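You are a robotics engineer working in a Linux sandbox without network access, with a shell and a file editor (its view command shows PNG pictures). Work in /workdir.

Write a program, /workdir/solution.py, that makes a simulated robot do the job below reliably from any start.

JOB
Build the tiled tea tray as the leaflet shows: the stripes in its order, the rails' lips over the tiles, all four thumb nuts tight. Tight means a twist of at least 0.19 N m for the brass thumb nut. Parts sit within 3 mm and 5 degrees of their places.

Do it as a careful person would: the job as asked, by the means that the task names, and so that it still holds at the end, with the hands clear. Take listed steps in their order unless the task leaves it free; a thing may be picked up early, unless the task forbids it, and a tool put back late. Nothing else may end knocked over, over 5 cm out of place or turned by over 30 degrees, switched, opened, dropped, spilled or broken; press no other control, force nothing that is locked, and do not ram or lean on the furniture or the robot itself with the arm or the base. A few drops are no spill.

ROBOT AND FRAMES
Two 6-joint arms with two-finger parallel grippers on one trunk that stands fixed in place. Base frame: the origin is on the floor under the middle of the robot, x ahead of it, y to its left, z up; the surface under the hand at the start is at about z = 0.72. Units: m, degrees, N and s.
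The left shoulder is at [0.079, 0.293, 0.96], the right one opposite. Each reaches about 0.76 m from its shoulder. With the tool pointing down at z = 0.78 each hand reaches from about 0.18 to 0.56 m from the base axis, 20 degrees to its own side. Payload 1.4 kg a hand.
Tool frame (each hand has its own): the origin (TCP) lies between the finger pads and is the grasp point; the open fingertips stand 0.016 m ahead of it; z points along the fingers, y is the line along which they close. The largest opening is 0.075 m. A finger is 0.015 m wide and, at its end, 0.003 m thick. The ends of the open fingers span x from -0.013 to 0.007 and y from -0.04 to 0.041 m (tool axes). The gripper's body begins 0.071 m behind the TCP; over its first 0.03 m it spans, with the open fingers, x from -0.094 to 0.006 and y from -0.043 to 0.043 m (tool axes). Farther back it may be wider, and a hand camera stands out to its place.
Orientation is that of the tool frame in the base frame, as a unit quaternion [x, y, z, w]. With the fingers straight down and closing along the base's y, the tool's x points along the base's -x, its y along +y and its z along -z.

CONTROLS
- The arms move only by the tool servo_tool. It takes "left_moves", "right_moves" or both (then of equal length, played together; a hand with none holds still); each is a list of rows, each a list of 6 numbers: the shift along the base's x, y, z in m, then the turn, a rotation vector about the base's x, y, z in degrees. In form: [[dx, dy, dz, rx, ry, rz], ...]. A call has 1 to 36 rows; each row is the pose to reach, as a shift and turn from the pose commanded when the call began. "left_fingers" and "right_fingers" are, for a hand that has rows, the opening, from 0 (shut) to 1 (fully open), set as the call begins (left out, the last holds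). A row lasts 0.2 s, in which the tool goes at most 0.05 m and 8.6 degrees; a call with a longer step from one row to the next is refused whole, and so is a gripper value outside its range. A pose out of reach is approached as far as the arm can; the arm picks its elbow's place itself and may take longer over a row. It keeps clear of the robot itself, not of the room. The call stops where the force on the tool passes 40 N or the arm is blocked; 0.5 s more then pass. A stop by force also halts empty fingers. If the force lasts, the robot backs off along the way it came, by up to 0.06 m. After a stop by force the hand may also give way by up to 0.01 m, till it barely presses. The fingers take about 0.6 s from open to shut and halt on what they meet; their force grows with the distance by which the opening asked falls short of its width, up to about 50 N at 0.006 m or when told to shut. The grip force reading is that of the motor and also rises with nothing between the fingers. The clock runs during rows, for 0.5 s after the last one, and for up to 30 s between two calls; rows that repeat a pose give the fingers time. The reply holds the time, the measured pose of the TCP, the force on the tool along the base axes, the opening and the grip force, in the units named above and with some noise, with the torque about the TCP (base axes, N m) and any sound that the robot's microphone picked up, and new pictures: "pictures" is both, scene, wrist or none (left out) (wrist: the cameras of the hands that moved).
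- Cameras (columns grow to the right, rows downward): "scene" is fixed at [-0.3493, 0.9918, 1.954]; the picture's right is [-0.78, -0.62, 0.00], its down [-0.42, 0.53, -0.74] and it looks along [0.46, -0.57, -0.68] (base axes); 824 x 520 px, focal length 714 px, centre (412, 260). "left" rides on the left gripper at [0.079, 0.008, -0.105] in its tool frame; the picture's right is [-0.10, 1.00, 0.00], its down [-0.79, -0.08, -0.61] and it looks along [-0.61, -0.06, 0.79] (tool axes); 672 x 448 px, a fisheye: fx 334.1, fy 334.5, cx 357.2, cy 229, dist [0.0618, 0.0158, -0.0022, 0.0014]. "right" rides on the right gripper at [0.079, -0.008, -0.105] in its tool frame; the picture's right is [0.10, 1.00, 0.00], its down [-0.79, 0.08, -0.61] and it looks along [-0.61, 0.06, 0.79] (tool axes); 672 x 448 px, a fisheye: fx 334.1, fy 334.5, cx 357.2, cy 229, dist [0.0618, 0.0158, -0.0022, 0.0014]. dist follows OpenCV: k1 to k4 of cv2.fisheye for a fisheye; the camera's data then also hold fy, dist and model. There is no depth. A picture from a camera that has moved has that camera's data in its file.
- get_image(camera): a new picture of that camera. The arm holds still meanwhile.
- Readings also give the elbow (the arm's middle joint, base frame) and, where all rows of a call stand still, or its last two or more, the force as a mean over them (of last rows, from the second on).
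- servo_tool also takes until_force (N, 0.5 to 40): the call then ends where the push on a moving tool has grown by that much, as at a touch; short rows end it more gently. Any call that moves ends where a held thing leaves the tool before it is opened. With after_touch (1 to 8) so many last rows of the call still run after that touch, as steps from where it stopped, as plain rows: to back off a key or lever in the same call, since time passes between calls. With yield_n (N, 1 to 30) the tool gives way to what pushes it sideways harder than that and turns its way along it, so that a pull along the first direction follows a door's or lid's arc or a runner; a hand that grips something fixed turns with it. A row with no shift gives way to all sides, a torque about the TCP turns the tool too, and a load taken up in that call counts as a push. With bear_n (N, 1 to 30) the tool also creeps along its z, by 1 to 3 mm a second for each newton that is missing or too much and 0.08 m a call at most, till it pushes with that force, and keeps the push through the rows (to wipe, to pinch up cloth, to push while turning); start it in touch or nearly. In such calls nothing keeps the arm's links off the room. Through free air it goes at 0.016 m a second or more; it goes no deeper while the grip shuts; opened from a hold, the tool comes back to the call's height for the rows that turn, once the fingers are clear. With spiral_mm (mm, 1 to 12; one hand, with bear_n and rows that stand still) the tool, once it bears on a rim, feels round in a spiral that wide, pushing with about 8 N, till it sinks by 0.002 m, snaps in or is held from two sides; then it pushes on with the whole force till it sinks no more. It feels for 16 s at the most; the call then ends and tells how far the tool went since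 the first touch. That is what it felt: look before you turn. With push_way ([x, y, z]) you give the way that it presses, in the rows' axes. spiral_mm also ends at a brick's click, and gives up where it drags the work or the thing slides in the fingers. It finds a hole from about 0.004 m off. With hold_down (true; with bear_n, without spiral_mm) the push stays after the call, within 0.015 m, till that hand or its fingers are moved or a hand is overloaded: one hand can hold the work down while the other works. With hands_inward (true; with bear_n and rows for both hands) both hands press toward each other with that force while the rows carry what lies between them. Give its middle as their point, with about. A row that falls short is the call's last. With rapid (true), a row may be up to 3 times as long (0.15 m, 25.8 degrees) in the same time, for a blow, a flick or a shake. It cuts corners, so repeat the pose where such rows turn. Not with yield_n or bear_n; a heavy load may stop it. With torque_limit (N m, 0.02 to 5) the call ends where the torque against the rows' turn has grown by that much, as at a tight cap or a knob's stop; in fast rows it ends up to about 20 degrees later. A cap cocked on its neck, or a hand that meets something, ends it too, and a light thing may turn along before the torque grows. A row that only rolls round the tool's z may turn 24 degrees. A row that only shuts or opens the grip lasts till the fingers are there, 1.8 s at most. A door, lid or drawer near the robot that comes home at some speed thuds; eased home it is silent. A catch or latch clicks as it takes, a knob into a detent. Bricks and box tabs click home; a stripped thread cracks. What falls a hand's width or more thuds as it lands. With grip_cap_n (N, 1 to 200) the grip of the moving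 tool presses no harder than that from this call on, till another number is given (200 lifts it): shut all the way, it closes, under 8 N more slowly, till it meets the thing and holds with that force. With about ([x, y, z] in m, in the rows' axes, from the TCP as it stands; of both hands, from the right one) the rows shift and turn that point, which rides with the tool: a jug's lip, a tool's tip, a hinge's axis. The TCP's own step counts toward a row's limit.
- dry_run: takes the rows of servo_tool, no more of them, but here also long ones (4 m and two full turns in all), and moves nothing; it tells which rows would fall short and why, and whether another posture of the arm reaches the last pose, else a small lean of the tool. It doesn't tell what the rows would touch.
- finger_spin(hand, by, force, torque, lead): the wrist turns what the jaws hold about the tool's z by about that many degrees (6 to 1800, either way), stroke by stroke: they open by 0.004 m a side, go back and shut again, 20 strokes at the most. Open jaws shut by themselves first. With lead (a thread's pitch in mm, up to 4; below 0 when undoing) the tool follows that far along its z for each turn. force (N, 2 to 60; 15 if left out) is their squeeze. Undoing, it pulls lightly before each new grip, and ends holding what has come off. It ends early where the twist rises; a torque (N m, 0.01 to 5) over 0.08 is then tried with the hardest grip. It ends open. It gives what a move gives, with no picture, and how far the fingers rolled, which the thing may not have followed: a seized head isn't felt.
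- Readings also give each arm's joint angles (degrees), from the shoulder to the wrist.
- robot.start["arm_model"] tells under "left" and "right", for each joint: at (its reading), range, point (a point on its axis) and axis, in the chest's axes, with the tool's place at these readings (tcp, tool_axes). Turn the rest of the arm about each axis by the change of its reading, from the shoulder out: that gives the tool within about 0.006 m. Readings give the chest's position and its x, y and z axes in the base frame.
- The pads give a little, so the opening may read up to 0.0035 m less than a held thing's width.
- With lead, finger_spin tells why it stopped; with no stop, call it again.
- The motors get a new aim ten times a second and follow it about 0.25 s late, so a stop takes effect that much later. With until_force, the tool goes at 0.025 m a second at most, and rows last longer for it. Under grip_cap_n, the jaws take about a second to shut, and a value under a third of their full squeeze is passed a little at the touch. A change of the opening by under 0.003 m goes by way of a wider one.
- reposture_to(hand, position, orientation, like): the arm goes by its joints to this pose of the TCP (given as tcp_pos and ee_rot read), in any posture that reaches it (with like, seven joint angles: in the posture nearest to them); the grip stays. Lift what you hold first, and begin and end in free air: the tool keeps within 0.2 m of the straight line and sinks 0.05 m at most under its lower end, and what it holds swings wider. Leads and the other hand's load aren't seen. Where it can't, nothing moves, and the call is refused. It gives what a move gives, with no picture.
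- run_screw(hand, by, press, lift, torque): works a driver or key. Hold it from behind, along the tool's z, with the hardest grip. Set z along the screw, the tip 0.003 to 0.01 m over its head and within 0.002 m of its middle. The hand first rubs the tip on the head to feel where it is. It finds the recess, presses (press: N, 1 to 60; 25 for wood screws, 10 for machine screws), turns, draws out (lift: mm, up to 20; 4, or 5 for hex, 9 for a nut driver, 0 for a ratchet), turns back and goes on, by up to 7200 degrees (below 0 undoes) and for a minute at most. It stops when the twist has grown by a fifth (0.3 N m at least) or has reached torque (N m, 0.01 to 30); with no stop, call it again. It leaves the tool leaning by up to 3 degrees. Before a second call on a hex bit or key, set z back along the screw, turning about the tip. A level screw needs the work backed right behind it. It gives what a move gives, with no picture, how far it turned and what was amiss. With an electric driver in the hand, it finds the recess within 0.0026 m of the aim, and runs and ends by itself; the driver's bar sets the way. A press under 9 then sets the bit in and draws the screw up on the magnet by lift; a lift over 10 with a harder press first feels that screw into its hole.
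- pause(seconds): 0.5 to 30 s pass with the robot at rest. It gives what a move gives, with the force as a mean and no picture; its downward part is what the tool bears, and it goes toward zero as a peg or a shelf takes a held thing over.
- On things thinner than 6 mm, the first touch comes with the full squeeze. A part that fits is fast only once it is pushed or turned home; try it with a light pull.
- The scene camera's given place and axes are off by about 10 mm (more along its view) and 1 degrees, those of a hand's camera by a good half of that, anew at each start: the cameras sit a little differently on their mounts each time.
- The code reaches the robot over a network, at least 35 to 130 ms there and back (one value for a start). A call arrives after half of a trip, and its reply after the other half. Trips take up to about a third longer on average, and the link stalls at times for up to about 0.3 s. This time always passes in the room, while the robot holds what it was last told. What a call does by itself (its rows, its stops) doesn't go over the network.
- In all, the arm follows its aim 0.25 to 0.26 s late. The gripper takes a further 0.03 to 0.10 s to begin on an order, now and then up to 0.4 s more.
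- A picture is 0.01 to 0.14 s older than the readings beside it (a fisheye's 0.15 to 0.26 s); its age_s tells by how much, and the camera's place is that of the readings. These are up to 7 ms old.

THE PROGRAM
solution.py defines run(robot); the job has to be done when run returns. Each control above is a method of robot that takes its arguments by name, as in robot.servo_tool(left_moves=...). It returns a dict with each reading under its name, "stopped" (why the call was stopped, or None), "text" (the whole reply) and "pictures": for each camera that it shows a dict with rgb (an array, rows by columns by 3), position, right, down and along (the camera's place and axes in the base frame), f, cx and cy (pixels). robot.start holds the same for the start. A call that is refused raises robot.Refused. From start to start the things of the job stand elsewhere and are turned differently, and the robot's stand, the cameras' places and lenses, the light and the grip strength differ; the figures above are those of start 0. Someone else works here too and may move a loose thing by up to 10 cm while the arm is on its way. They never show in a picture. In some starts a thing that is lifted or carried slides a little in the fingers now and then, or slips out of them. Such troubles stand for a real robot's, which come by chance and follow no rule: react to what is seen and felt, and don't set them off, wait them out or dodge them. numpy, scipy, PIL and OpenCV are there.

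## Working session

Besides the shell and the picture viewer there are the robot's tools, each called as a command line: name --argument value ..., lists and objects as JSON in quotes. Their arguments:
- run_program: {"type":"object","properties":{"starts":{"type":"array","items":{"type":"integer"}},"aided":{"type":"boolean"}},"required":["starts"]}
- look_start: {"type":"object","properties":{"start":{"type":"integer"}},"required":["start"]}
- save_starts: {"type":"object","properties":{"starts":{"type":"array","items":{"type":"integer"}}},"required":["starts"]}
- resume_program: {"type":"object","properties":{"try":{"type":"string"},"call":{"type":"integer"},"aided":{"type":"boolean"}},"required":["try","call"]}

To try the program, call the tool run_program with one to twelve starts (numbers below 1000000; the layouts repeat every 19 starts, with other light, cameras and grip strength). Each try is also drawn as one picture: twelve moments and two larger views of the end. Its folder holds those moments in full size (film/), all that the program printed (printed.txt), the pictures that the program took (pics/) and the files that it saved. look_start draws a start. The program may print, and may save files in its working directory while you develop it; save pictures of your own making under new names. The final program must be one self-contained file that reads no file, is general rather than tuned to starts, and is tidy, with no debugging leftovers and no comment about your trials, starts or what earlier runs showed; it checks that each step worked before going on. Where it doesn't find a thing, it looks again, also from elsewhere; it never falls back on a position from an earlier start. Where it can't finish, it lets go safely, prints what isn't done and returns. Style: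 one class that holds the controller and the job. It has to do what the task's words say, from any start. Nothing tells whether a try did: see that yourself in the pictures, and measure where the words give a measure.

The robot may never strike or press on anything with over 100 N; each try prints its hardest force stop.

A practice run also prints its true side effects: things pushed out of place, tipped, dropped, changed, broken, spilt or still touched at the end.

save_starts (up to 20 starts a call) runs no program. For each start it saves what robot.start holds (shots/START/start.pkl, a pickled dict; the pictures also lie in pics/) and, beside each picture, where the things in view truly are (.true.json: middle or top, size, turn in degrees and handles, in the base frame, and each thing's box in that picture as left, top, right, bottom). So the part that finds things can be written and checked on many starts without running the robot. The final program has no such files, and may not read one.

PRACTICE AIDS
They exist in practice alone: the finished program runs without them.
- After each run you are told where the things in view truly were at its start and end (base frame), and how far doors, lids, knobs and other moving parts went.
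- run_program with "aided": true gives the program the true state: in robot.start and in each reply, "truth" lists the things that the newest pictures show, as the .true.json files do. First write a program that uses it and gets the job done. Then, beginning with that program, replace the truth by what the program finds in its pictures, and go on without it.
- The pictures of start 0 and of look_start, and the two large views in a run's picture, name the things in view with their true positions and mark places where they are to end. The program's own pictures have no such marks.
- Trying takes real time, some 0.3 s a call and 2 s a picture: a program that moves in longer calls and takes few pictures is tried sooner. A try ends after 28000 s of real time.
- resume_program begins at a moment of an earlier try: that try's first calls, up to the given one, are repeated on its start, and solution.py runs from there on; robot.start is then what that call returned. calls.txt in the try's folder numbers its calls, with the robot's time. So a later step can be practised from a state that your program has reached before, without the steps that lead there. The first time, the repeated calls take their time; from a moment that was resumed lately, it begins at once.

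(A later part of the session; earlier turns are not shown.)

run_program --starts '[40,42,45,47,51,41,46,48,49,54]' --aided true

```text
start 40: the program ran to its end; ended at 716 s after 248 calls; force stops 1, the hardest at 40 N; side effects: none; picture: runs/009_start40/film.png
truly, at the start (base frame, m): walnut base board middle [0.424, 0.046, 0.746], turned -87.0 degrees; wide white tile middle [0.597, 0.324, 0.733], turned -81.0 degrees; narrow grey tile middle [0.538, 0.252, 0.733], turned -90.0 degrees; wide white tile middle [0.538, 0.419, 0.733], turned -90.0 degrees; narrow black tile middle [0.538, 0.379, 0.733], turned -90.0 degrees; wide beige tile middle [0.614, 0.097, 0.725], turned -78.0 degrees; narrow black tile middle [0.382, 0.299, 0.733], turned -90.0 degrees; wide white tile middle [0.382, 0.259, 0.733], turned -90.0 degrees; narrow grey tile middle [0.538, 0.459, 0.733], turned -90.0 degrees; wide beige tile middle [0.382, 0.372, 0.733], turned -90.0 degrees; narrow grey tile middle [0.382, 0.332, 0.733], turned -90.0 degrees; wide white tile middle [0.382, 0.419, 0.733], turned -90.0 degrees; narrow black tile middle [0.367, 0.466, 0.733], turned 90.0 degrees; long rail middle [0.48, -0.18, 0.735], turned 0.0 degrees; handle bar middle [0.55, -0.303, 0.749], turned -90.0 degrees; long rail middle [0.48, -0.238, 0.735], turned 0.0 degrees
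truly, at the end (base frame, m): walnut base board middle [0.424, 0.046, 0.746], turned -87.0 degrees; wide white tile middle [0.429, -0.062, 0.735], turned -87.0 degrees; narrow grey tile middle [0.426, 0.008, 0.738], turned -87.0 degrees; wide white tile middle [0.425, 0.032, 0.735], turned -87.0 degrees; narrow black tile middle [0.431, -0.085, 0.735], turned -86.0 degrees; wide beige tile middle [0.427, -0.014, 0.735], turned -87.0 degrees; narrow black tile middle [0.42, 0.101, 0.735], turned -87.0 degrees; wide white tile middle [0.416, 0.171, 0.735], turned -86.0 degrees; narrow grey tile middle [0.429, -0.039, 0.735], turned -87.0 degrees; wide beige tile middle [0.421, 0.078, 0.735], turned -87.0 degrees; narrow grey tile middle [0.417, 0.148, 0.735], turned -86.0 degrees; wide white tile middle [0.419, 0.124, 0.735], turned -87.0 degrees; narrow black tile middle [0.424, 0.055, 0.735], turned 93.0 degrees; long rail middle [0.48, -0.18, 0.735], turned 0.0 degrees; handle bar middle [0.55, -0.303, 0.749], turned -90.0 degrees; long rail middle [0.48, -0.238, 0.735], turned 0.0 degrees
e "solution.py", line 1860, in run
    (MAIN or TrayBuilder.build)(b)
    ~~~~~~~~~~~~~~~~~~~~~~~~~~~^^^
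  File "solution.py", line 1870, in MAIN
    return b.carry_on(range(15))
           ~~~~~~~~~~^^^^^^^^^^^
  File "solution.py", line 1763, in carry_on
    self.recover()
    ~~~~~~~~~~~~^^
  File "solution.py", line 1630, in recover
    self.search((part.kind, part.colour), part.pose[:3, 3])
    ~~~~~~~~~~~^^^^^^^^^^^^^^^^^^^^^^^^^^^^^^^^^^^^^^^^^^^^
  File "solution.py", line 1606, in search
    raise RuntimeError(f'a {name[0]} is not to be found')
RuntimeError: a rail is not to be found

calls 248 t 715.7 wall 1440 cpu 135

start 42: the program ran to its end; ended at 422 s after 162 calls; force stops 0; side effects: none; picture: runs/009_start42/film.png
truly, at the start (base frame, m): walnut base board middle [0.37, 0.04, 0.746], turned -90.0 degrees; wide white tile middle [0.55, 0.138, 0.725], turned 159.0 degrees; narrow grey tile middle [0.537, 0.271, 0.733], turned -93.0 degrees; wide white tile middle [0.482, 0.42, 0.733], turned -89.0 degrees; narrow black tile middle [0.483, 0.38, 0.733], turned -89.0 degrees; wide beige tile middle [0.484, 0.34, 0.733], turned -89.0 degrees; narrow black tile middle [0.243, 0.113, 0.725], turned 172.0 degrees; wide white tile middle [0.33, 0.257, 0.733], turned -89.0 degrees; narrow grey tile middle [0.481, 0.46, 0.733], turned -89.0 degrees; wide beige tile middle [0.327, 0.37, 0.733], turned -89.0 degrees; narrow grey tile middle [0.328, 0.33, 0.733], turned -89.0 degrees; wide white tile middle [0.326, 0.417, 0.733], turned -89.0 degrees; narrow black tile middle [0.325, 0.457, 0.733], turned -89.0 degrees; long rail middle [0.43, -0.18, 0.735], turned 0.0 degrees; handle bar middle [0.5, -0.303, 0.749], turned -90.0 degrees; long rail middle [0.43, -0.238, 0.735], turned 0.0 degrees
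truly, at the end (base frame, m): walnut base board middle [0.37, 0.04, 0.746], turned -90.0 degrees; wide white tile middle [0.37, -0.068, 0.74], turned -90.0 degrees; narrow grey tile middle [0.369, -0.045, 0.735], turned -90.0 degrees; wide white tile middle [0.37, 0.026, 0.735], turned -90.0 degrees; narrow black tile middle [0.483, 0.38, 0.733], turned -89.0 degrees; wide beige tile middle [0.369, -0.021, 0.735], turned -90.0 degrees; narrow black tile middle [0.37, 0.095, 0.735], turned 90.0 degrees; wide white tile middle [0.37, 0.165, 0.735], turned -90.0 degrees; narrow grey tile middle [0.37, 0.003, 0.735], turned -90.0 degrees; wide beige tile middle [0.371, 0.072, 0.735], turned -90.0 degrees; narrow grey tile middle [0.371, 0.142, 0.735], turned -90.0 degrees; wide white tile middle [0.37, 0.119, 0.735], turned -90.0 degrees; narrow black tile middle [0.369, 0.049, 0.735], turned -90.0 degrees; long rail middle [0.43, -0.18, 0.735], turned 0.0 degrees; handle bar middle [0.5, -0.303, 0.749], turned -90.0 degrees; long rail middle [0.43, -0.238, 0.735], turned 0.0 degrees
ayBuilder.build)(b)
    ~~~~~~~~~~~~~~~~~~~~~~~~~~~^^^
  File "solution.py", line 1870, in MAIN
    return b.carry_on(range(15))
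           ~~~~~~~~~~^^^^^^^^^^^
  File "solution.py", line 1757, in carry_on
    step(*arguments)
    ~~~~^^^^^^^^^^^^
  File "solution.py", line 1647, in lay_tile
    arm, place = self.fetch(tile, stripe_place(index), GRIP_DEPTH['tile'] + 0.002)
                 ~~~~~~~~~~^^^^^^^^^^^^^^^^^^^^^^^^^^^^^^^^^^^^^^^^^^^^^^^^^^^^^^^
  File "solution.py", line 1522, in fetch
    raise RuntimeError(f'the {part.kind} is out of reach')
RuntimeError: the tile is out of reach

calls 162 t 421.9 wall 903 cpu 117

start 45: the program ran to its end; ended at 665 s after 281 calls; force stops 2, the hardest at 40 N; side effects: none; picture: runs/009_start45/film.png
truly, at the start (base frame, m): walnut base board middle [0.461, 0.008, 0.746], turned -89.0 degrees; wide white tile middle [0.65, 0.141, 0.725], turned 93.0 degrees; narrow grey tile middle [0.594, 0.208, 0.733], turned -90.0 degrees; wide white tile middle [0.593, 0.375, 0.733], turned -90.0 degrees; narrow black tile middle [0.593, 0.335, 0.733], turned -90.0 degrees; wide beige tile middle [0.593, 0.295, 0.733], turned -90.0 degrees; narrow black tile middle [0.438, 0.254, 0.733], turned -90.0 degrees; wide white tile middle [0.438, 0.214, 0.733], turned -90.0 degrees; narrow grey tile middle [0.592, 0.415, 0.733], turned -90.0 degrees; wide beige tile middle [0.437, 0.327, 0.733], turned -90.0 degrees; narrow grey tile middle [0.437, 0.287, 0.733], turned -90.0 degrees; wide white tile middle [0.437, 0.374, 0.733], turned -90.0 degrees; narrow black tile middle [0.436, 0.414, 0.733], turned -90.0 degrees; long rail middle [0.53, -0.23, 0.735], turned 0.0 degrees; handle bar middle [0.6, -0.353, 0.749], turned -90.0 degrees; long rail middle [0.53, -0.288, 0.735], turned 0.0 degrees
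truly, at the end (base frame, m): walnut base board middle [0.461, 0.008, 0.746], turned -89.0 degrees; wide white tile middle [0.462, -0.099, 0.735], turned 90.0 degrees; narrow grey tile middle [0.461, -0.029, 0.735], turned -90.0 degrees; wide white tile middle [0.462, -0.006, 0.735], turned -90.0 degrees; narrow black tile middle [0.462, -0.124, 0.735], turned -89.0 degrees; wide beige tile middle [0.461, -0.053, 0.735], turned -89.0 degrees; narrow black tile middle [0.461, 0.064, 0.735], turned -89.0 degrees; wide white tile middle [0.46, 0.087, 0.735], turned -89.0 degrees; narrow grey tile middle [0.461, -0.076, 0.735], turned -89.0 degrees; wide beige tile middle [0.46, 0.041, 0.735], turned -89.0 degrees; narrow grey tile middle [0.46, 0.11, 0.735], turned -90.0 degrees; wide white tile middle [0.46, 0.134, 0.735], turned -89.0 degrees; narrow black tile middle [0.46, 0.017, 0.735], turned -89.0 degrees; long rail middle [0.541, 0.01, 0.74], turned 91.0 degrees; handle bar middle [0.6, -0.353, 0.749], turned -90.0 degrees; long rail middle [0.381, 0.006, 0.74], turned -89.0 degrees
calls 281 t 665.1 wall 1434 cpu 127

start 47: the program ran to its end; ended at 770 s after 325 calls; force stops 0; side effects: inlay rail0 on the floor; picture: runs/009_start47/film.png
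truly, at the start (base frame, m): walnut base board middle [0.456, -0.047, 0.746], turned -88.0 degrees; wide white tile middle [0.591, 0.2, 0.733], turned -89.0 degrees; narrow grey tile middle [0.631, 0.038, 0.725], turned 151.0 degrees; wide white tile middle [0.588, 0.327, 0.733], turned -89.0 degrees; narrow black tile middle [0.589, 0.287, 0.733], turned -89.0 degrees; wide beige tile middle [0.59, 0.247, 0.733], turned -89.0 degrees; narrow black tile middle [0.435, 0.203, 0.733], turned -89.0 degrees; wide white tile middle [0.436, 0.163, 0.733], turned -89.0 degrees; narrow grey tile middle [0.587, 0.367, 0.733], turned -89.0 degrees; wide beige tile middle [0.433, 0.276, 0.733], turned -89.0 degrees; narrow grey tile middle [0.434, 0.236, 0.733], turned -89.0 degrees; wide white tile middle [0.432, 0.323, 0.733], turned -89.0 degrees; narrow black tile middle [0.431, 0.363, 0.733], turned -89.0 degrees; long rail middle [0.53, -0.28, 0.735], turned 0.0 degrees; handle bar middle [0.6, -0.403, 0.749], turned -90.0 degrees; long rail middle [0.53, -0.338, 0.735], turned 0.0 degrees
truly, at the end (base frame, m): walnut base board middle [0.42, -0.054, 0.746], turned -101.0 degrees; wide white tile middle [0.401, -0.158, 0.735], turned -101.0 degrees; narrow grey tile middle [0.406, -0.136, 0.735], turned 79.0 degrees; wide white tile middle [0.419, -0.068, 0.735], turned -101.0 degrees; narrow black tile middle [0.397, -0.182, 0.735], turned -100.0 degrees; wide beige tile middle [0.41, -0.113, 0.735], turned -101.0 degrees; narrow black tile middle [0.422, -0.045, 0.735], turned -101.0 degrees; wide white tile middle [0.436, 0.024, 0.735], turned -101.0 degrees; narrow grey tile middle [0.414, -0.09, 0.735], turned -101.0 degrees; wide beige tile middle [0.426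, -0.022, 0.735], turned -101.0 degrees; narrow grey tile middle [0.44, 0.047, 0.735], turned -101.0 degrees; wide white tile middle [0.445, 0.069, 0.735], turned -101.0 degrees; narrow black tile middle [0.431, 0.001, 0.735], turned -101.0 degrees; handle bar middle [0.6, -0.403, 0.749], turned -90.0 degrees; long rail middle [0.483, -0.063, 0.747], turned 80.0 degrees; handle bar middle [0.6, -0.465, 0.749], turned -90.0 degrees
calls 325 t 770.1 wall 1555 cpu 133

start 51: the program ran to its end; ended at 798 s after 296 calls; force stops 0; side effects: none; picture: runs/009_start51/film.png
truly, at the start (base frame, m): walnut base board middle [0.461, -0.012, 0.746], turned -91.0 degrees; wide white tile middle [0.595, 0.247, 0.733], turned -87.0 degrees; narrow grey tile middle [0.597, 0.207, 0.733], turned -87.0 degrees; wide white tile middle [0.588, 0.374, 0.733], turned -87.0 degrees; narrow black tile middle [0.59, 0.334, 0.733], turned -87.0 degrees; wide beige tile middle [0.592, 0.294, 0.733], turned -87.0 degrees; narrow black tile middle [0.444, 0.194, 0.733], turned -97.0 degrees; wide white tile middle [0.65, 0.091, 0.725], turned -97.0 degrees; narrow grey tile middle [0.586, 0.414, 0.733], turned -87.0 degrees; wide beige tile middle [0.435, 0.319, 0.733], turned -87.0 degrees; narrow grey tile middle [0.437, 0.279, 0.733], turned -87.0 degrees; wide white tile middle [0.432, 0.366, 0.733], turned -87.0 degrees; narrow black tile middle [0.43, 0.406, 0.733], turned -87.0 degrees; long rail middle [0.53, -0.23, 0.735], turned 0.0 degrees; handle bar middle [0.6, -0.353, 0.749], turned -90.0 degrees; long rail middle [0.53, -0.288, 0.735], turned 0.0 degrees
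truly, at the end (base frame, m): walnut base board middle [0.461, -0.012, 0.746], turned -91.0 degrees; wide white tile middle [0.458, -0.12, 0.735], turned -92.0 degrees; narrow grey tile middle [0.46, -0.097, 0.735], turned -92.0 degrees; wide white tile middle [0.463, 0.066, 0.735], turned -91.0 degrees; narrow black tile middle [0.458, -0.143, 0.735], turned -92.0 degrees; wide beige tile middle [0.459, -0.074, 0.735], turned -92.0 degrees; narrow black tile middle [0.461, -0.003, 0.735], turned -91.0 degrees; wide white tile middle [0.461, -0.026, 0.735], turned -91.0 degrees; narrow grey tile middle [0.46, -0.05, 0.735], turned -91.0 degrees; wide beige tile middle [0.461, 0.02, 0.735], turned -91.0 degrees; narrow grey tile middle [0.462, 0.09, 0.735], turned -91.0 degrees; wide white tile middle [0.463, 0.113, 0.735], turned -91.0 degrees; narrow black tile middle [0.462, 0.043, 0.735], turned -91.0 degrees; long rail middle [0.38, -0.01, 0.74], turned -91.0 degrees; handle bar middle [0.6, -0.353, 0.749], turned -90.0 degrees; long rail middle [0.53, -0.288, 0.735], turned 0.0 degrees
)(b)
    ~~~~~~~~~~~~~~~~~~~~~~~~~~~^^^
  File "solution.py", line 1870, in MAIN
    return b.carry_on(range(15))
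           ~~~~~~~~~~^^^^^^^^^^^
  File "solution.py", line 1757, in carry_on
    step(*arguments)
    ~~~~^^^^^^^^^^^^
  File "solution.py", line 1690, in thread
    arm, place = self.fetch(part, place)
                 ~~~~~~~~~~^^^^^^^^^^^^^
  File "solution.py", line 1526, in fetch
    self.pick(part, plan)
    ~~~~~~~~~^^^^^^^^^^^^
  File "solution.py", line 1474, in pick
    raise RuntimeError(f'the {part.kind} is not where it was')
RuntimeError: the rail is not where it was

calls 296 t 797.6 wall 1603 cpu 153

start 41: the program ran to its end; ended at 539 s after 245 calls; force stops 0; side effects: inlay bar0 is still touched; picture: runs/009_start41/film.png
truly, at the start (base frame, m): walnut base board middle [0.43, 0.045, 0.746], turned -88.0 degrees; wide white tile middle [0.538, 0.292, 0.733], turned -90.0 degrees; narrow grey tile middle [0.602, 0.161, 0.725], turned 139.0 degrees; wide white tile middle [0.538, 0.419, 0.733], turned -90.0 degrees; narrow black tile middle [0.538, 0.379, 0.733], turned -90.0 degrees; wide beige tile middle [0.538, 0.339, 0.733], turned -90.0 degrees; narrow black tile middle [0.382, 0.299, 0.733], turned -90.0 degrees; wide white tile middle [0.382, 0.259, 0.733], turned -90.0 degrees; narrow grey tile middle [0.538, 0.459, 0.733], turned -90.0 degrees; wide beige tile middle [0.382, 0.372, 0.733], turned -90.0 degrees; narrow grey tile middle [0.656, 0.317, 0.725], turned -170.0 degrees; wide white tile middle [0.382, 0.419, 0.733], turned -90.0 degrees; narrow black tile middle [0.382, 0.459, 0.733], turned -90.0 degrees; long rail middle [0.48, -0.18, 0.735], turned 0.0 degrees; handle bar middle [0.55, -0.303, 0.749], turned -90.0 degrees; long rail middle [0.48, -0.238, 0.735], turned 0.0 degrees
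truly, at the end (base frame, m): walnut base board middle [0.43, 0.045, 0.746], turned -88.0 degrees; wide white tile middle [0.538, 0.292, 0.733], turned -90.0 degrees; narrow grey tile middle [0.602, 0.161, 0.725], turned 139.0 degrees; wide white tile middle [0.538, 0.419, 0.733], turned -90.0 degrees; narrow black tile middle [0.538, 0.379, 0.733], turned -90.0 degrees; wide beige tile middle [0.538, 0.339, 0.733], turned -90.0 degrees; narrow black tile middle [0.382, 0.299, 0.733], turned -90.0 degrees; wide white tile middle [0.382, 0.259, 0.733], turned -90.0 degrees; narrow grey tile middle [0.538, 0.459, 0.733], turned -90.0 degrees; wide beige tile middle [0.382, 0.372, 0.733], turned -90.0 degrees; narrow grey tile middle [0.656, 0.317, 0.725], turned -170.0 degrees; wide white tile middle [0.382, 0.419, 0.733], turned -90.0 degrees; narrow black tile middle [0.382, 0.459, 0.733], turned -90.0 degrees; long rail middle [0.509, 0.048, 0.74], turned 92.0 degrees; handle bar middle [0.425, 0.2, 0.798], turned 92.0 degrees; long rail middle [0.344, 0.043, 0.74], turned 92.0 degrees
calls 245 t 539.3 wall 1203 cpu 78

start 46: the program ran to its end; ended at 197 s after 52 calls; force stops 0; side effects: none; picture: runs/009_start46/film.png
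truly, at the start (base frame, m): walnut base board middle [0.47, 0.09, 0.746], turned -90.0 degrees; wide white tile middle [0.598, 0.352, 0.733], turned -89.0 degrees; narrow grey tile middle [0.598, 0.312, 0.733], turned -89.0 degrees; wide white tile middle [0.596, 0.479, 0.733], turned -89.0 degrees; narrow black tile middle [0.649, 0.207, 0.725], turned 19.0 degrees; wide beige tile middle [0.597, 0.399, 0.733], turned -89.0 degrees; narrow black tile middle [0.442, 0.357, 0.733], turned -89.0 degrees; wide white tile middle [0.442, 0.317, 0.733], turned -89.0 degrees; narrow grey tile middle [0.596, 0.519, 0.733], turned -89.0 degrees; wide beige tile middle [0.441, 0.43, 0.733], turned -89.0 degrees; narrow grey tile middle [0.441, 0.39, 0.733], turned -89.0 degrees; wide white tile middle [0.44, 0.477, 0.733], turned -89.0 degrees; narrow black tile middle [0.44, 0.517, 0.733], turned -89.0 degrees; long rail middle [0.53, -0.13, 0.735], turned 0.0 degrees; handle bar middle [0.6, -0.253, 0.749], turned -90.0 degrees; long rail middle [0.53, -0.188, 0.735], turned 0.0 degrees
truly, at the end (base frame, m): walnut base board middle [0.47, 0.09, 0.746], turned -90.0 degrees; wide white tile middle [0.598, 0.352, 0.733], turned -89.0 degrees; narrow grey tile middle [0.598, 0.312, 0.733], turned -89.0 degrees; wide white tile middle [0.596, 0.479, 0.733], turned -89.0 degrees; narrow black tile middle [0.649, 0.207, 0.725], turned 19.0 degrees; wide beige tile middle [0.597, 0.399, 0.733], turned -89.0 degrees; narrow black tile middle [0.442, 0.357, 0.733], turned -89.0 degrees; wide white tile middle [0.442, 0.317, 0.733], turned -89.0 degrees; narrow grey tile middle [0.596, 0.519, 0.733], turned -89.0 degrees; wide beige tile middle [0.441, 0.43, 0.733],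 turned -89.0 degrees; narrow grey tile middle [0.441, 0.39, 0.733], turned -89.0 degrees; wide white tile middle [0.44, 0.477, 0.733], turned -89.0 degrees; narrow black tile middle [0.44, 0.517, 0.733], turned -89.0 degrees; long rail middle [0.53, -0.13, 0.735], turned 0.0 degrees; handle bar middle [0.6, -0.253, 0.749], turned -90.0 degrees; long rail middle [0.384, 0.091, 0.74], turned 90.0 degrees
calls 52 t 196.8 wall 479 cpu 77

start 48: the program ran to its end; ended at 460 s after 159 calls; force stops 0; side effects: none; picture: runs/009_start48/film.png
truly, at the start (base frame, m): walnut base board middle [0.485, -0.049, 0.746], turned -88.0 degrees; wide white tile middle [0.588, 0.192, 0.733], turned -90.0 degrees; narrow grey tile middle [0.665, 0.079, 0.729], turned 8.0 degrees; wide white tile middle [0.588, 0.319, 0.733], turned -90.0 degrees; narrow black tile middle [0.588, 0.279, 0.733], turned -90.0 degrees; wide beige tile middle [0.672, 0.239, 0.732], turned 90.0 degrees; narrow black tile middle [0.432, 0.199, 0.733], turned -90.0 degrees; wide white tile middle [0.432, 0.159, 0.733], turned -90.0 degrees; narrow grey tile middle [0.588, 0.359, 0.733], turned -90.0 degrees; wide beige tile middle [0.432, 0.272, 0.733], turned -90.0 degrees; narrow grey tile middle [0.335, 0.295, 0.725], turned -2.0 degrees; wide white tile middle [0.432, 0.319, 0.733], turned -90.0 degrees; narrow black tile middle [0.432, 0.359, 0.733], turned -90.0 degrees; long rail middle [0.53, -0.28, 0.735], turned 0.0 degrees; handle bar middle [0.6, -0.403, 0.749], turned -90.0 degrees; long rail middle [0.53, -0.338, 0.735], turned 0.0 degrees
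truly, at the end (base frame, m): walnut base board middle [0.486, -0.048, 0.746], turned -88.0 degrees; narrow grey tile middle [0.665, 0.079, 0.729], turned 8.0 degrees; wide white tile middle [0.588, 0.319, 0.733], turned -90.0 degrees; narrow black tile middle [0.588, 0.279, 0.733], turned -90.0 degrees; wide beige tile middle [0.672, 0.239, 0.732], turned 90.0 degrees; narrow black tile middle [0.432, 0.199, 0.733], turned -90.0 degrees; wide white tile middle [0.432, 0.159, 0.733], turned -90.0 degrees; narrow grey tile middle [0.588, 0.359, 0.733], turned -90.0 degrees; wide beige tile middle [0.432, 0.272, 0.733], turned -90.0 degrees; narrow grey tile middle [0.335, 0.295, 0.725], turned -2.0 degrees; wide white tile middle [0.432, 0.319, 0.733], turned -90.0 degrees; narrow black tile middle [0.432, 0.359, 0.733], turned -90.0 degrees; long rail middle [0.401, -0.051, 0.74], turned 92.0 degrees; handle bar middle [0.479, 0.105, 0.768], turned -88.0 degrees; long rail middle [0.566, -0.046, 0.74], turned 92.0 degrees; handle bar middle [0.493, -0.2, 0.768], turned -88.0 degrees
calls 159 t 460.0 wall 1065 cpu 65

start 49: the program ran to its end; ended at 281 s after 59 calls; force stops 0; side effects: none; picture: runs/009_start49/film.png
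truly, at the start (base frame, m): walnut base board middle [0.42, -0.11, 0.746], turned -90.0 degrees; wide white tile middle [0.538, 0.141, 0.733], turned -90.0 degrees; narrow grey tile middle [0.538, 0.101, 0.733], turned -90.0 degrees; wide white tile middle [0.538, 0.268, 0.733], turned -90.0 degrees; narrow black tile middle [0.677, 0.165, 0.725], turned -169.0 degrees; wide beige tile middle [0.538, 0.188, 0.733], turned -90.0 degrees; narrow black tile middle [0.382, 0.148, 0.733], turned -90.0 degrees; wide white tile middle [0.382, 0.108, 0.733], turned -90.0 degrees; narrow grey tile middle [0.538, 0.308, 0.733], turned -90.0 degrees; wide beige tile middle [0.382, 0.221, 0.733], turned -90.0 degrees; narrow grey tile middle [0.382, 0.181, 0.733], turned -90.0 degrees; wide white tile middle [0.382, 0.268, 0.733], turned -90.0 degrees; narrow black tile middle [0.382, 0.308, 0.733], turned -90.0 degrees; long rail middle [0.48, -0.33, 0.735], turned 0.0 degrees; handle bar middle [0.55, -0.453, 0.749], turned -90.0 degrees; long rail middle [0.48, -0.388, 0.735], turned 0.0 degrees
truly, at the end (base frame, m): walnut base board middle [0.42, -0.11, 0.746], turned -90.0 degrees; wide white tile middle [0.538, 0.141, 0.733], turned -90.0 degrees; narrow grey tile middle [0.538, 0.101, 0.733], turned -90.0 degrees; wide white tile middle [0.538, 0.268, 0.733], turned -90.0 degrees; narrow black tile middle [0.677, 0.165, 0.725], turned -169.0 degrees; wide beige tile middle [0.538, 0.188, 0.733], turned -90.0 degrees; narrow black tile middle [0.382, 0.148, 0.733], turned -90.0 degrees; wide white tile middle [0.382, 0.108, 0.733], turned -90.0 degrees; narrow grey tile middle [0.538, 0.308, 0.733], turned -90.0 degrees; wide beige tile middle [0.382, 0.221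, 0.733], turned -90.0 degrees; narrow grey tile middle [0.382, 0.181, 0.733], turned -90.0 degrees; wide white tile middle [0.382, 0.268, 0.733], turned -90.0 degrees; narrow black tile middle [0.382, 0.308, 0.733], turned -90.0 degrees; long rail middle [0.48, -0.33, 0.735], turned 0.0 degrees; handle bar middle [0.55, -0.453, 0.749], turned -90.0 degrees; long rail middle [0.48, -0.388, 0.735], turned 0.0 degrees
calls 59 t 281.4 wall 521 cpu 71

start 54: the program ran to its end; ended at 220 s after 85 calls; force stops 0; side effects: inlay rail0 is still touched; picture: runs/009_start54/film.png
truly, at the start (base frame, m): walnut base board middle [0.476, -0.108, 0.746], turned -90.0 degrees; wide white tile middle [0.588, 0.142, 0.733], turned -90.0 degrees; narrow grey tile middle [0.633, 0.029, 0.729], turned 24.0 degrees; wide white tile middle [0.588, 0.269, 0.733], turned -90.0 degrees; narrow black tile middle [0.588, 0.229, 0.733], turned -90.0 degrees; wide beige tile middle [0.588, 0.189, 0.733], turned -90.0 degrees; narrow black tile middle [0.432, 0.149, 0.733], turned -90.0 degrees; wide white tile middle [0.432, 0.109, 0.733], turned -90.0 degrees; narrow grey tile middle [0.588, 0.309, 0.733], turned -90.0 degrees; wide beige tile middle [0.432, 0.222, 0.733], turned -90.0 degrees; narrow grey tile middle [0.432, 0.182, 0.733], turned -90.0 degrees; wide white tile middle [0.432, 0.269, 0.733], turned -90.0 degrees; narrow black tile middle [0.399, 0.324, 0.733], turned -90.0 degrees; long rail middle [0.53, -0.33, 0.735], turned 0.0 degrees; handle bar middle [0.6, -0.453, 0.749], turned -90.0 degrees; long rail middle [0.53, -0.388, 0.735], turned 0.0 degrees
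truly, at the end (base frame, m): walnut base board middle [0.476, -0.108, 0.746], turned -90.0 degrees; wide white tile middle [0.588, 0.142, 0.733], turned -90.0 degrees; narrow grey tile middle [0.633, 0.029, 0.729], turned 24.0 degrees; wide white tile middle [0.588, 0.269, 0.733], turned -90.0 degrees; narrow black tile middle [0.588, 0.229, 0.733], turned -90.0 degrees; wide beige tile middle [0.588, 0.189, 0.733], turned -90.0 degrees; narrow black tile middle [0.432, 0.149, 0.733], turned -90.0 degrees; wide white tile middle [0.432, 0.109, 0.733], turned -90.0 degrees; narrow grey tile middle [0.588, 0.309, 0.733], turned -90.0 degrees; wide beige tile middle [0.432, 0.222, 0.733], turned -90.0 degrees; narrow grey tile middle [0.432, 0.182, 0.733], turned -90.0 degrees; wide white tile middle [0.432, 0.269, 0.733], turned -90.0 degrees; narrow black tile middle [0.399, 0.324, 0.733], turned -90.0 degrees; long rail middle [0.395, -0.108, 0.789], turned 89.0 degrees; handle bar middle [0.6, -0.453, 0.749], turned -90.0 degrees; long rail middle [0.53, -0.388, 0.735], turned 0.0 degrees
calls 85 t 219.5 wall 551 cpu 66
```

```bash
cd /workdir; grep -v "   \. \|line_up" runs/009_start48/log.txt | awk '$1>=26' | grep -v " look " | cut -c1-330 | tail -62
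```

```text
  40  158.4 THREAD 6.00 [-0.5 -1.3 5.8 -0.2 0.3 -0.1] ends [6.5 5.0]
  46  167.3 THREAD 2.00 [-0.0 -0.2 0.3 -0.3 -0.3 -0.2] ends [-0.6 1.1]
  47  169.1 THREAD 6.00 [0.1 -0.6 1.9 -0.1 -1.2 -0.2] ends [-1.4 5.1]
  50  174.1 THREAD 2.00 [0.2 3.0 1.1 0.1 0.4 0.2] ends [2.1 0.2]
  51  175.9 THREAD 6.00 [0.3 2.1 0.8 0.2 0.1 0.2] ends [1.1 0.6]
  52  178.1 THREAD down [0.6 0.7 0.4 0.3 0.2 0.3]
  53  180.3 THREAD down [-0.8 -0.1 0.4 0.1 -0.0 0.0]
  56  184.6 THREAD end 0.55 [-0.7 0.8 0.0 0.0 0.0 -0.2]
  56  184.6 PLAN rail [525.4 -338.2 728.0 0.5] right cost 1.13 off -94.41 rot [0.0 -16.0 0.0] spot None
  60  193.9 gripped rail gap 27.40 of 28.00
  64  202.5 board slid [1.4 2.7 -0.0 0.0 -0.0 0.1]
  68  208.3 THREAD 2.00 [0.5 0.2 -0.5 0.2 0.1 -0.1] ends [-0.1 -0.8]
  69  210.1 THREAD 6.00 [0.3 0.2 -0.1 0.2 0.2 -0.0] ends [0.4 -0.6]
  70  212.4 THREAD down [-0.5 1.9 -1.9 0.4 -0.0 -0.3]
  71  214.7 THREAD down [-0.8 2.1 -0.9 0.4 -0.3 -0.2]
  74  219.4 THREAD end 0.56 [-1.2 0.7 0.0 0.0 0.0 -0.0]
  74  219.4 PLAN bar [594.3 -399.2 728.0 0.3] right cost 1.58 off -64.41 rot [0.0 -16.0 0.0] spot None
  78  228.7 gripped bar gap 22.10 of 23.00
  82  237.6 board slid [2.3 -2.7 0.0 0.0 -0.0 -0.2]
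  86  243.3 THREAD 2.00 [-1.2 -1.1 -0.5 0.0 0.5 -0.2] ends [0.3 -1.2]
  87  245.2 THREAD 6.00 [-1.4 -1.1 -1.7 -0.1 0.1 -0.2] ends [-1.5 -1.8]
  88  247.0 THREAD down [-1.2 -0.7 -1.3 -0.1 0.1 0.1]
  89  248.8 THREAD down [-1.2 -0.7 1.6 -0.1 -0.0 0.1]
  92  253.2 THREAD end 0.65 [-1.7 -0.6 0.0 0.0 0.0 0.2]
  92  253.2 PLAN bar [595.0 -461.2 728.0 0.3] right cost 0.58 off -52.23 rot [0.0 -8.0 0.0] spot None
  98  265.2 gripped bar gap 21.80 of 23.00
 105  277.3 THREAD 2.00 [-1.5 -0.6 1.7 -0.0 0.0 0.2] ends [1.7 1.7]
 106  279.2 THREAD 6.00 [-1.9 -1.0 0.5 -0.1 0.2 0.1] ends [0.8 0.3]
 107  281.0 THREAD down [-1.9 -0.8 1.3 -0.3 0.2 -0.1]
 108  283.1 THREAD down [-0.6 -0.7 -0.1 -0.2 0.1 -0.0]
 111  287.4 THREAD end 0.47 [-0.1 -0.2 0.0 0.0 0.0 0.2]
 111  287.4 PLAN nut [355.4 -472.5 728.0 -0.6] right cost 0.70 off 0.00 rot [0.0 0.0 0.0] spot None
 115  295.8 gripped nut gap 24.50 of 25.60
 120  307.4 board slid [-2.1 2.6 0.0 -0.0 0.0 0.5]
 123  312.0 NUT set 2.00 [-0.0 -0.7 2.0 0.2 0.1 -0.1]
 124  313.9 NUT set 4.00 [-0.3 -0.8 2.2 0.2 0.7 -0.1]
 125  316.2 SPIN t: 316.2; left_tcp_pos: [0.272, 0.4905, 0.9486]; left_ee_rot: [-0.347, 0.931, 0.044, 0.107]; left_force: [0.4, 0.7, 0.0]; left_mean force: [0.1, 0.05, -0.16]; left_moment: [0.0, -0.02, 0.0]; left_finger_gap: 0.0; left_finger_force: 37.9; left_joint angles: [-41.7, 0.5, 0.0, 110.5, 55.7, 90.2, -0.9]; left_elbow: 
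 126  317.2 NUT 0.63 [-0.7 -0.7 15.6 -1.1 0.4 -0.1]
 127  319.9 SPIN t: 319.9; left_tcp_pos: [0.272, 0.4905, 0.9486]; left_ee_rot: [-0.347, 0.931, 0.044, 0.107]; left_force: [0.5, -0.1, 0.3]; left_mean force: [0.0, 0.06, -0.18]; left_moment: [0.0, -0.01, -0.02]; left_finger_gap: 0.0; left_finger_force: 37.5; left_joint angles: [-41.7, 0.5, 0.0, 110.5, 55.7, 90.2, -0.9]; left_elbo
 128  320.9 NUT 0.66 [-0.7 -0.9 15.9 -1.7 0.2 -0.1]
 129  323.4 SPIN t: 323.4; left_tcp_pos: [0.272, 0.4905, 0.9486]; left_ee_rot: [-0.347, 0.931, 0.044, 0.107]; left_force: [-0.1, -0.6, -0.3]; left_mean force: [0.13, 0.25, 0.06]; left_moment: [-0.01, 0.01, 0.02]; left_finger_gap: 0.0; left_finger_force: 38.2; left_joint angles: [-41.7, 0.5, 0.0, 110.5, 55.7, 90.2, -0.9]; left_el
 130  324.4 NUT 0.68 [-0.8 -0.9 15.8 -1.7 0.1 -0.1]
 131  326.9 SPIN t: 326.9; left_tcp_pos: [0.272, 0.4905, 0.9486]; left_ee_rot: [-0.347, 0.931, 0.044, 0.107]; left_force: [1.1, 0.5, -0.3]; left_mean force: [-0.18, 0.09, -0.05]; left_moment: [0.01, -0.04, 0.0]; left_finger_gap: 0.0; left_finger_force: 38.0; left_joint angles: [-41.7, 0.5, 0.0, 110.5, 55.7, 90.2, -0.9]; left_elb
 132  327.9 NUT 0.64 [-0.9 -0.8 15.9 -1.7 0.0 -0.1]
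 133  330.4 SPIN t: 330.4; left_tcp_pos: [0.272, 0.4905, 0.9486]; left_ee_rot: [-0.347, 0.931, 0.044, 0.107]; left_force: [0.7, 0.1, 1.1]; left_mean force: [-0.09, 0.02, 0.05]; left_moment: [0.0, -0.01, 0.01]; left_finger_gap: 0.0; left_finger_force: 38.0; left_joint angles: [-41.7, 0.5, 0.0, 110.5, 55.7, 90.2, -0.9]; left_elbow
 134  331.4 NUT 0.66 [-0.9 -0.8 15.9 -1.7 -0.0 -0.1]
 135  333.1 PLAN nut [365.1 -570.3 720.0 -0.6] right cost 0.01 off 0.00 rot [0.0 0.0 0.0] spot None
 142  348.3 gripped nut gap 24.40 of 25.60
 146  356.2 board slid [-1.5 -2.6 -0.0 0.0 -0.0 -0.3]
 147  358.4 NUT set 2.00 [-0.6 0.6 -6.1 -0.4 -1.0 -0.1]
 148  360.4 NUT set 4.00 [-0.5 0.9 -6.0 -0.3 -0.7 -0.2]
 149  423.7 SPIN t: 423.7; left_tcp_pos: [0.272, 0.4905, 0.9487]; left_ee_rot: [-0.347, 0.931, 0.044, 0.108]; left_force: [-0.2, 0.5, 0.6]; left_mean force: [-0.02, 0.17, 0.02]; left_moment: [0.01, 0.01, -0.03]; left_finger_gap: 0.0; left_finger_force: 37.6; left_joint angles: [-41.7, 0.5, 0.0, 110.5, 55.7, 90.2, -0.8]; left_elb
 150  424.7 NUT 0.68 [-1.0 -1.1 7.3 -0.8 -0.0 -0.2]
 151  446.9 SPIN t: 446.9; left_tcp_pos: [0.272, 0.4905, 0.9487]; left_ee_rot: [-0.347, 0.931, 0.044, 0.108]; left_force: [0.1, 0.2, 0.0]; left_mean force: [-0.01, 0.07, -0.21]; left_moment: [0.01, -0.04, -0.03]; left_finger_gap: 0.0; left_finger_force: 38.1; left_joint angles: [-41.7, 0.5, 0.0, 110.5, 55.7, 90.2, -0.8]; left_el
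 152  447.9 board slid [3.0 2.6 -0.0 0.0 -0.0 0.3]
 152  447.9 NUT 0.76 [-1.5 -0.2 7.0 -1.4 0.2 -0.2]
 153  450.3 SPIN t: 450.3; left_tcp_pos: [0.272, 0.4905, 0.9487]; left_ee_rot: [-0.347, 0.931, 0.044, 0.108]; left_force: [1.0, -0.2, 0.5]; left_mean force: [0.08, -0.14, 0.04]; left_moment: [-0.02, 0.01, -0.02]; left_finger_gap: 0.0; left_finger_force: 38.3; left_joint angles: [-41.7, 0.5, 0.0, 110.5, 55.7, 90.2, -0.8]; left_el
 154  451.3 NUT 0.75 [-1.6 -0.3 6.9 -1.7 0.3 -0.2]
 155  453.7 SPIN t: 453.7; left_tcp_pos: [0.272, 0.4905, 0.9487]; left_ee_rot: [-0.347, 0.931, 0.044, 0.108]; left_force: [-0.5, -0.5, 0.2]; left_mean force: [-0.26, 0.08, -0.02]; left_moment: [-0.02, -0.01, 0.0]; left_finger_gap: 0.0; left_finger_force: 38.5; left_joint angles: [-41.7, 0.5, 0.0, 110.5, 55.7, 90.2, -0.8]; left_e
 156  454.8 NUT 0.75 [-1.7 -0.5 6.7 -1.6 0.5 -0.2]
 157  457.2 SPIN t: 457.2; left_tcp_pos: [0.272, 0.4905, 0.9487]; left_ee_rot: [-0.347, 0.931, 0.044, 0.108]; left_force: [-0.6, 0.2, -0.5]; left_mean force: [-0.24, 0.05, -0.03]; left_moment: [0.0, 0.03, -0.03]; left_finger_gap: 0.0; left_finger_force: 37.7; left_joint angles: [-41.7, 0.5, 0.0, 110.5, 55.7, 90.2, -0.8]; left_el
 158  458.2 NUT 0.74 [-1.8 -0.6 6.6 -1.5 0.7 -0.2]
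```

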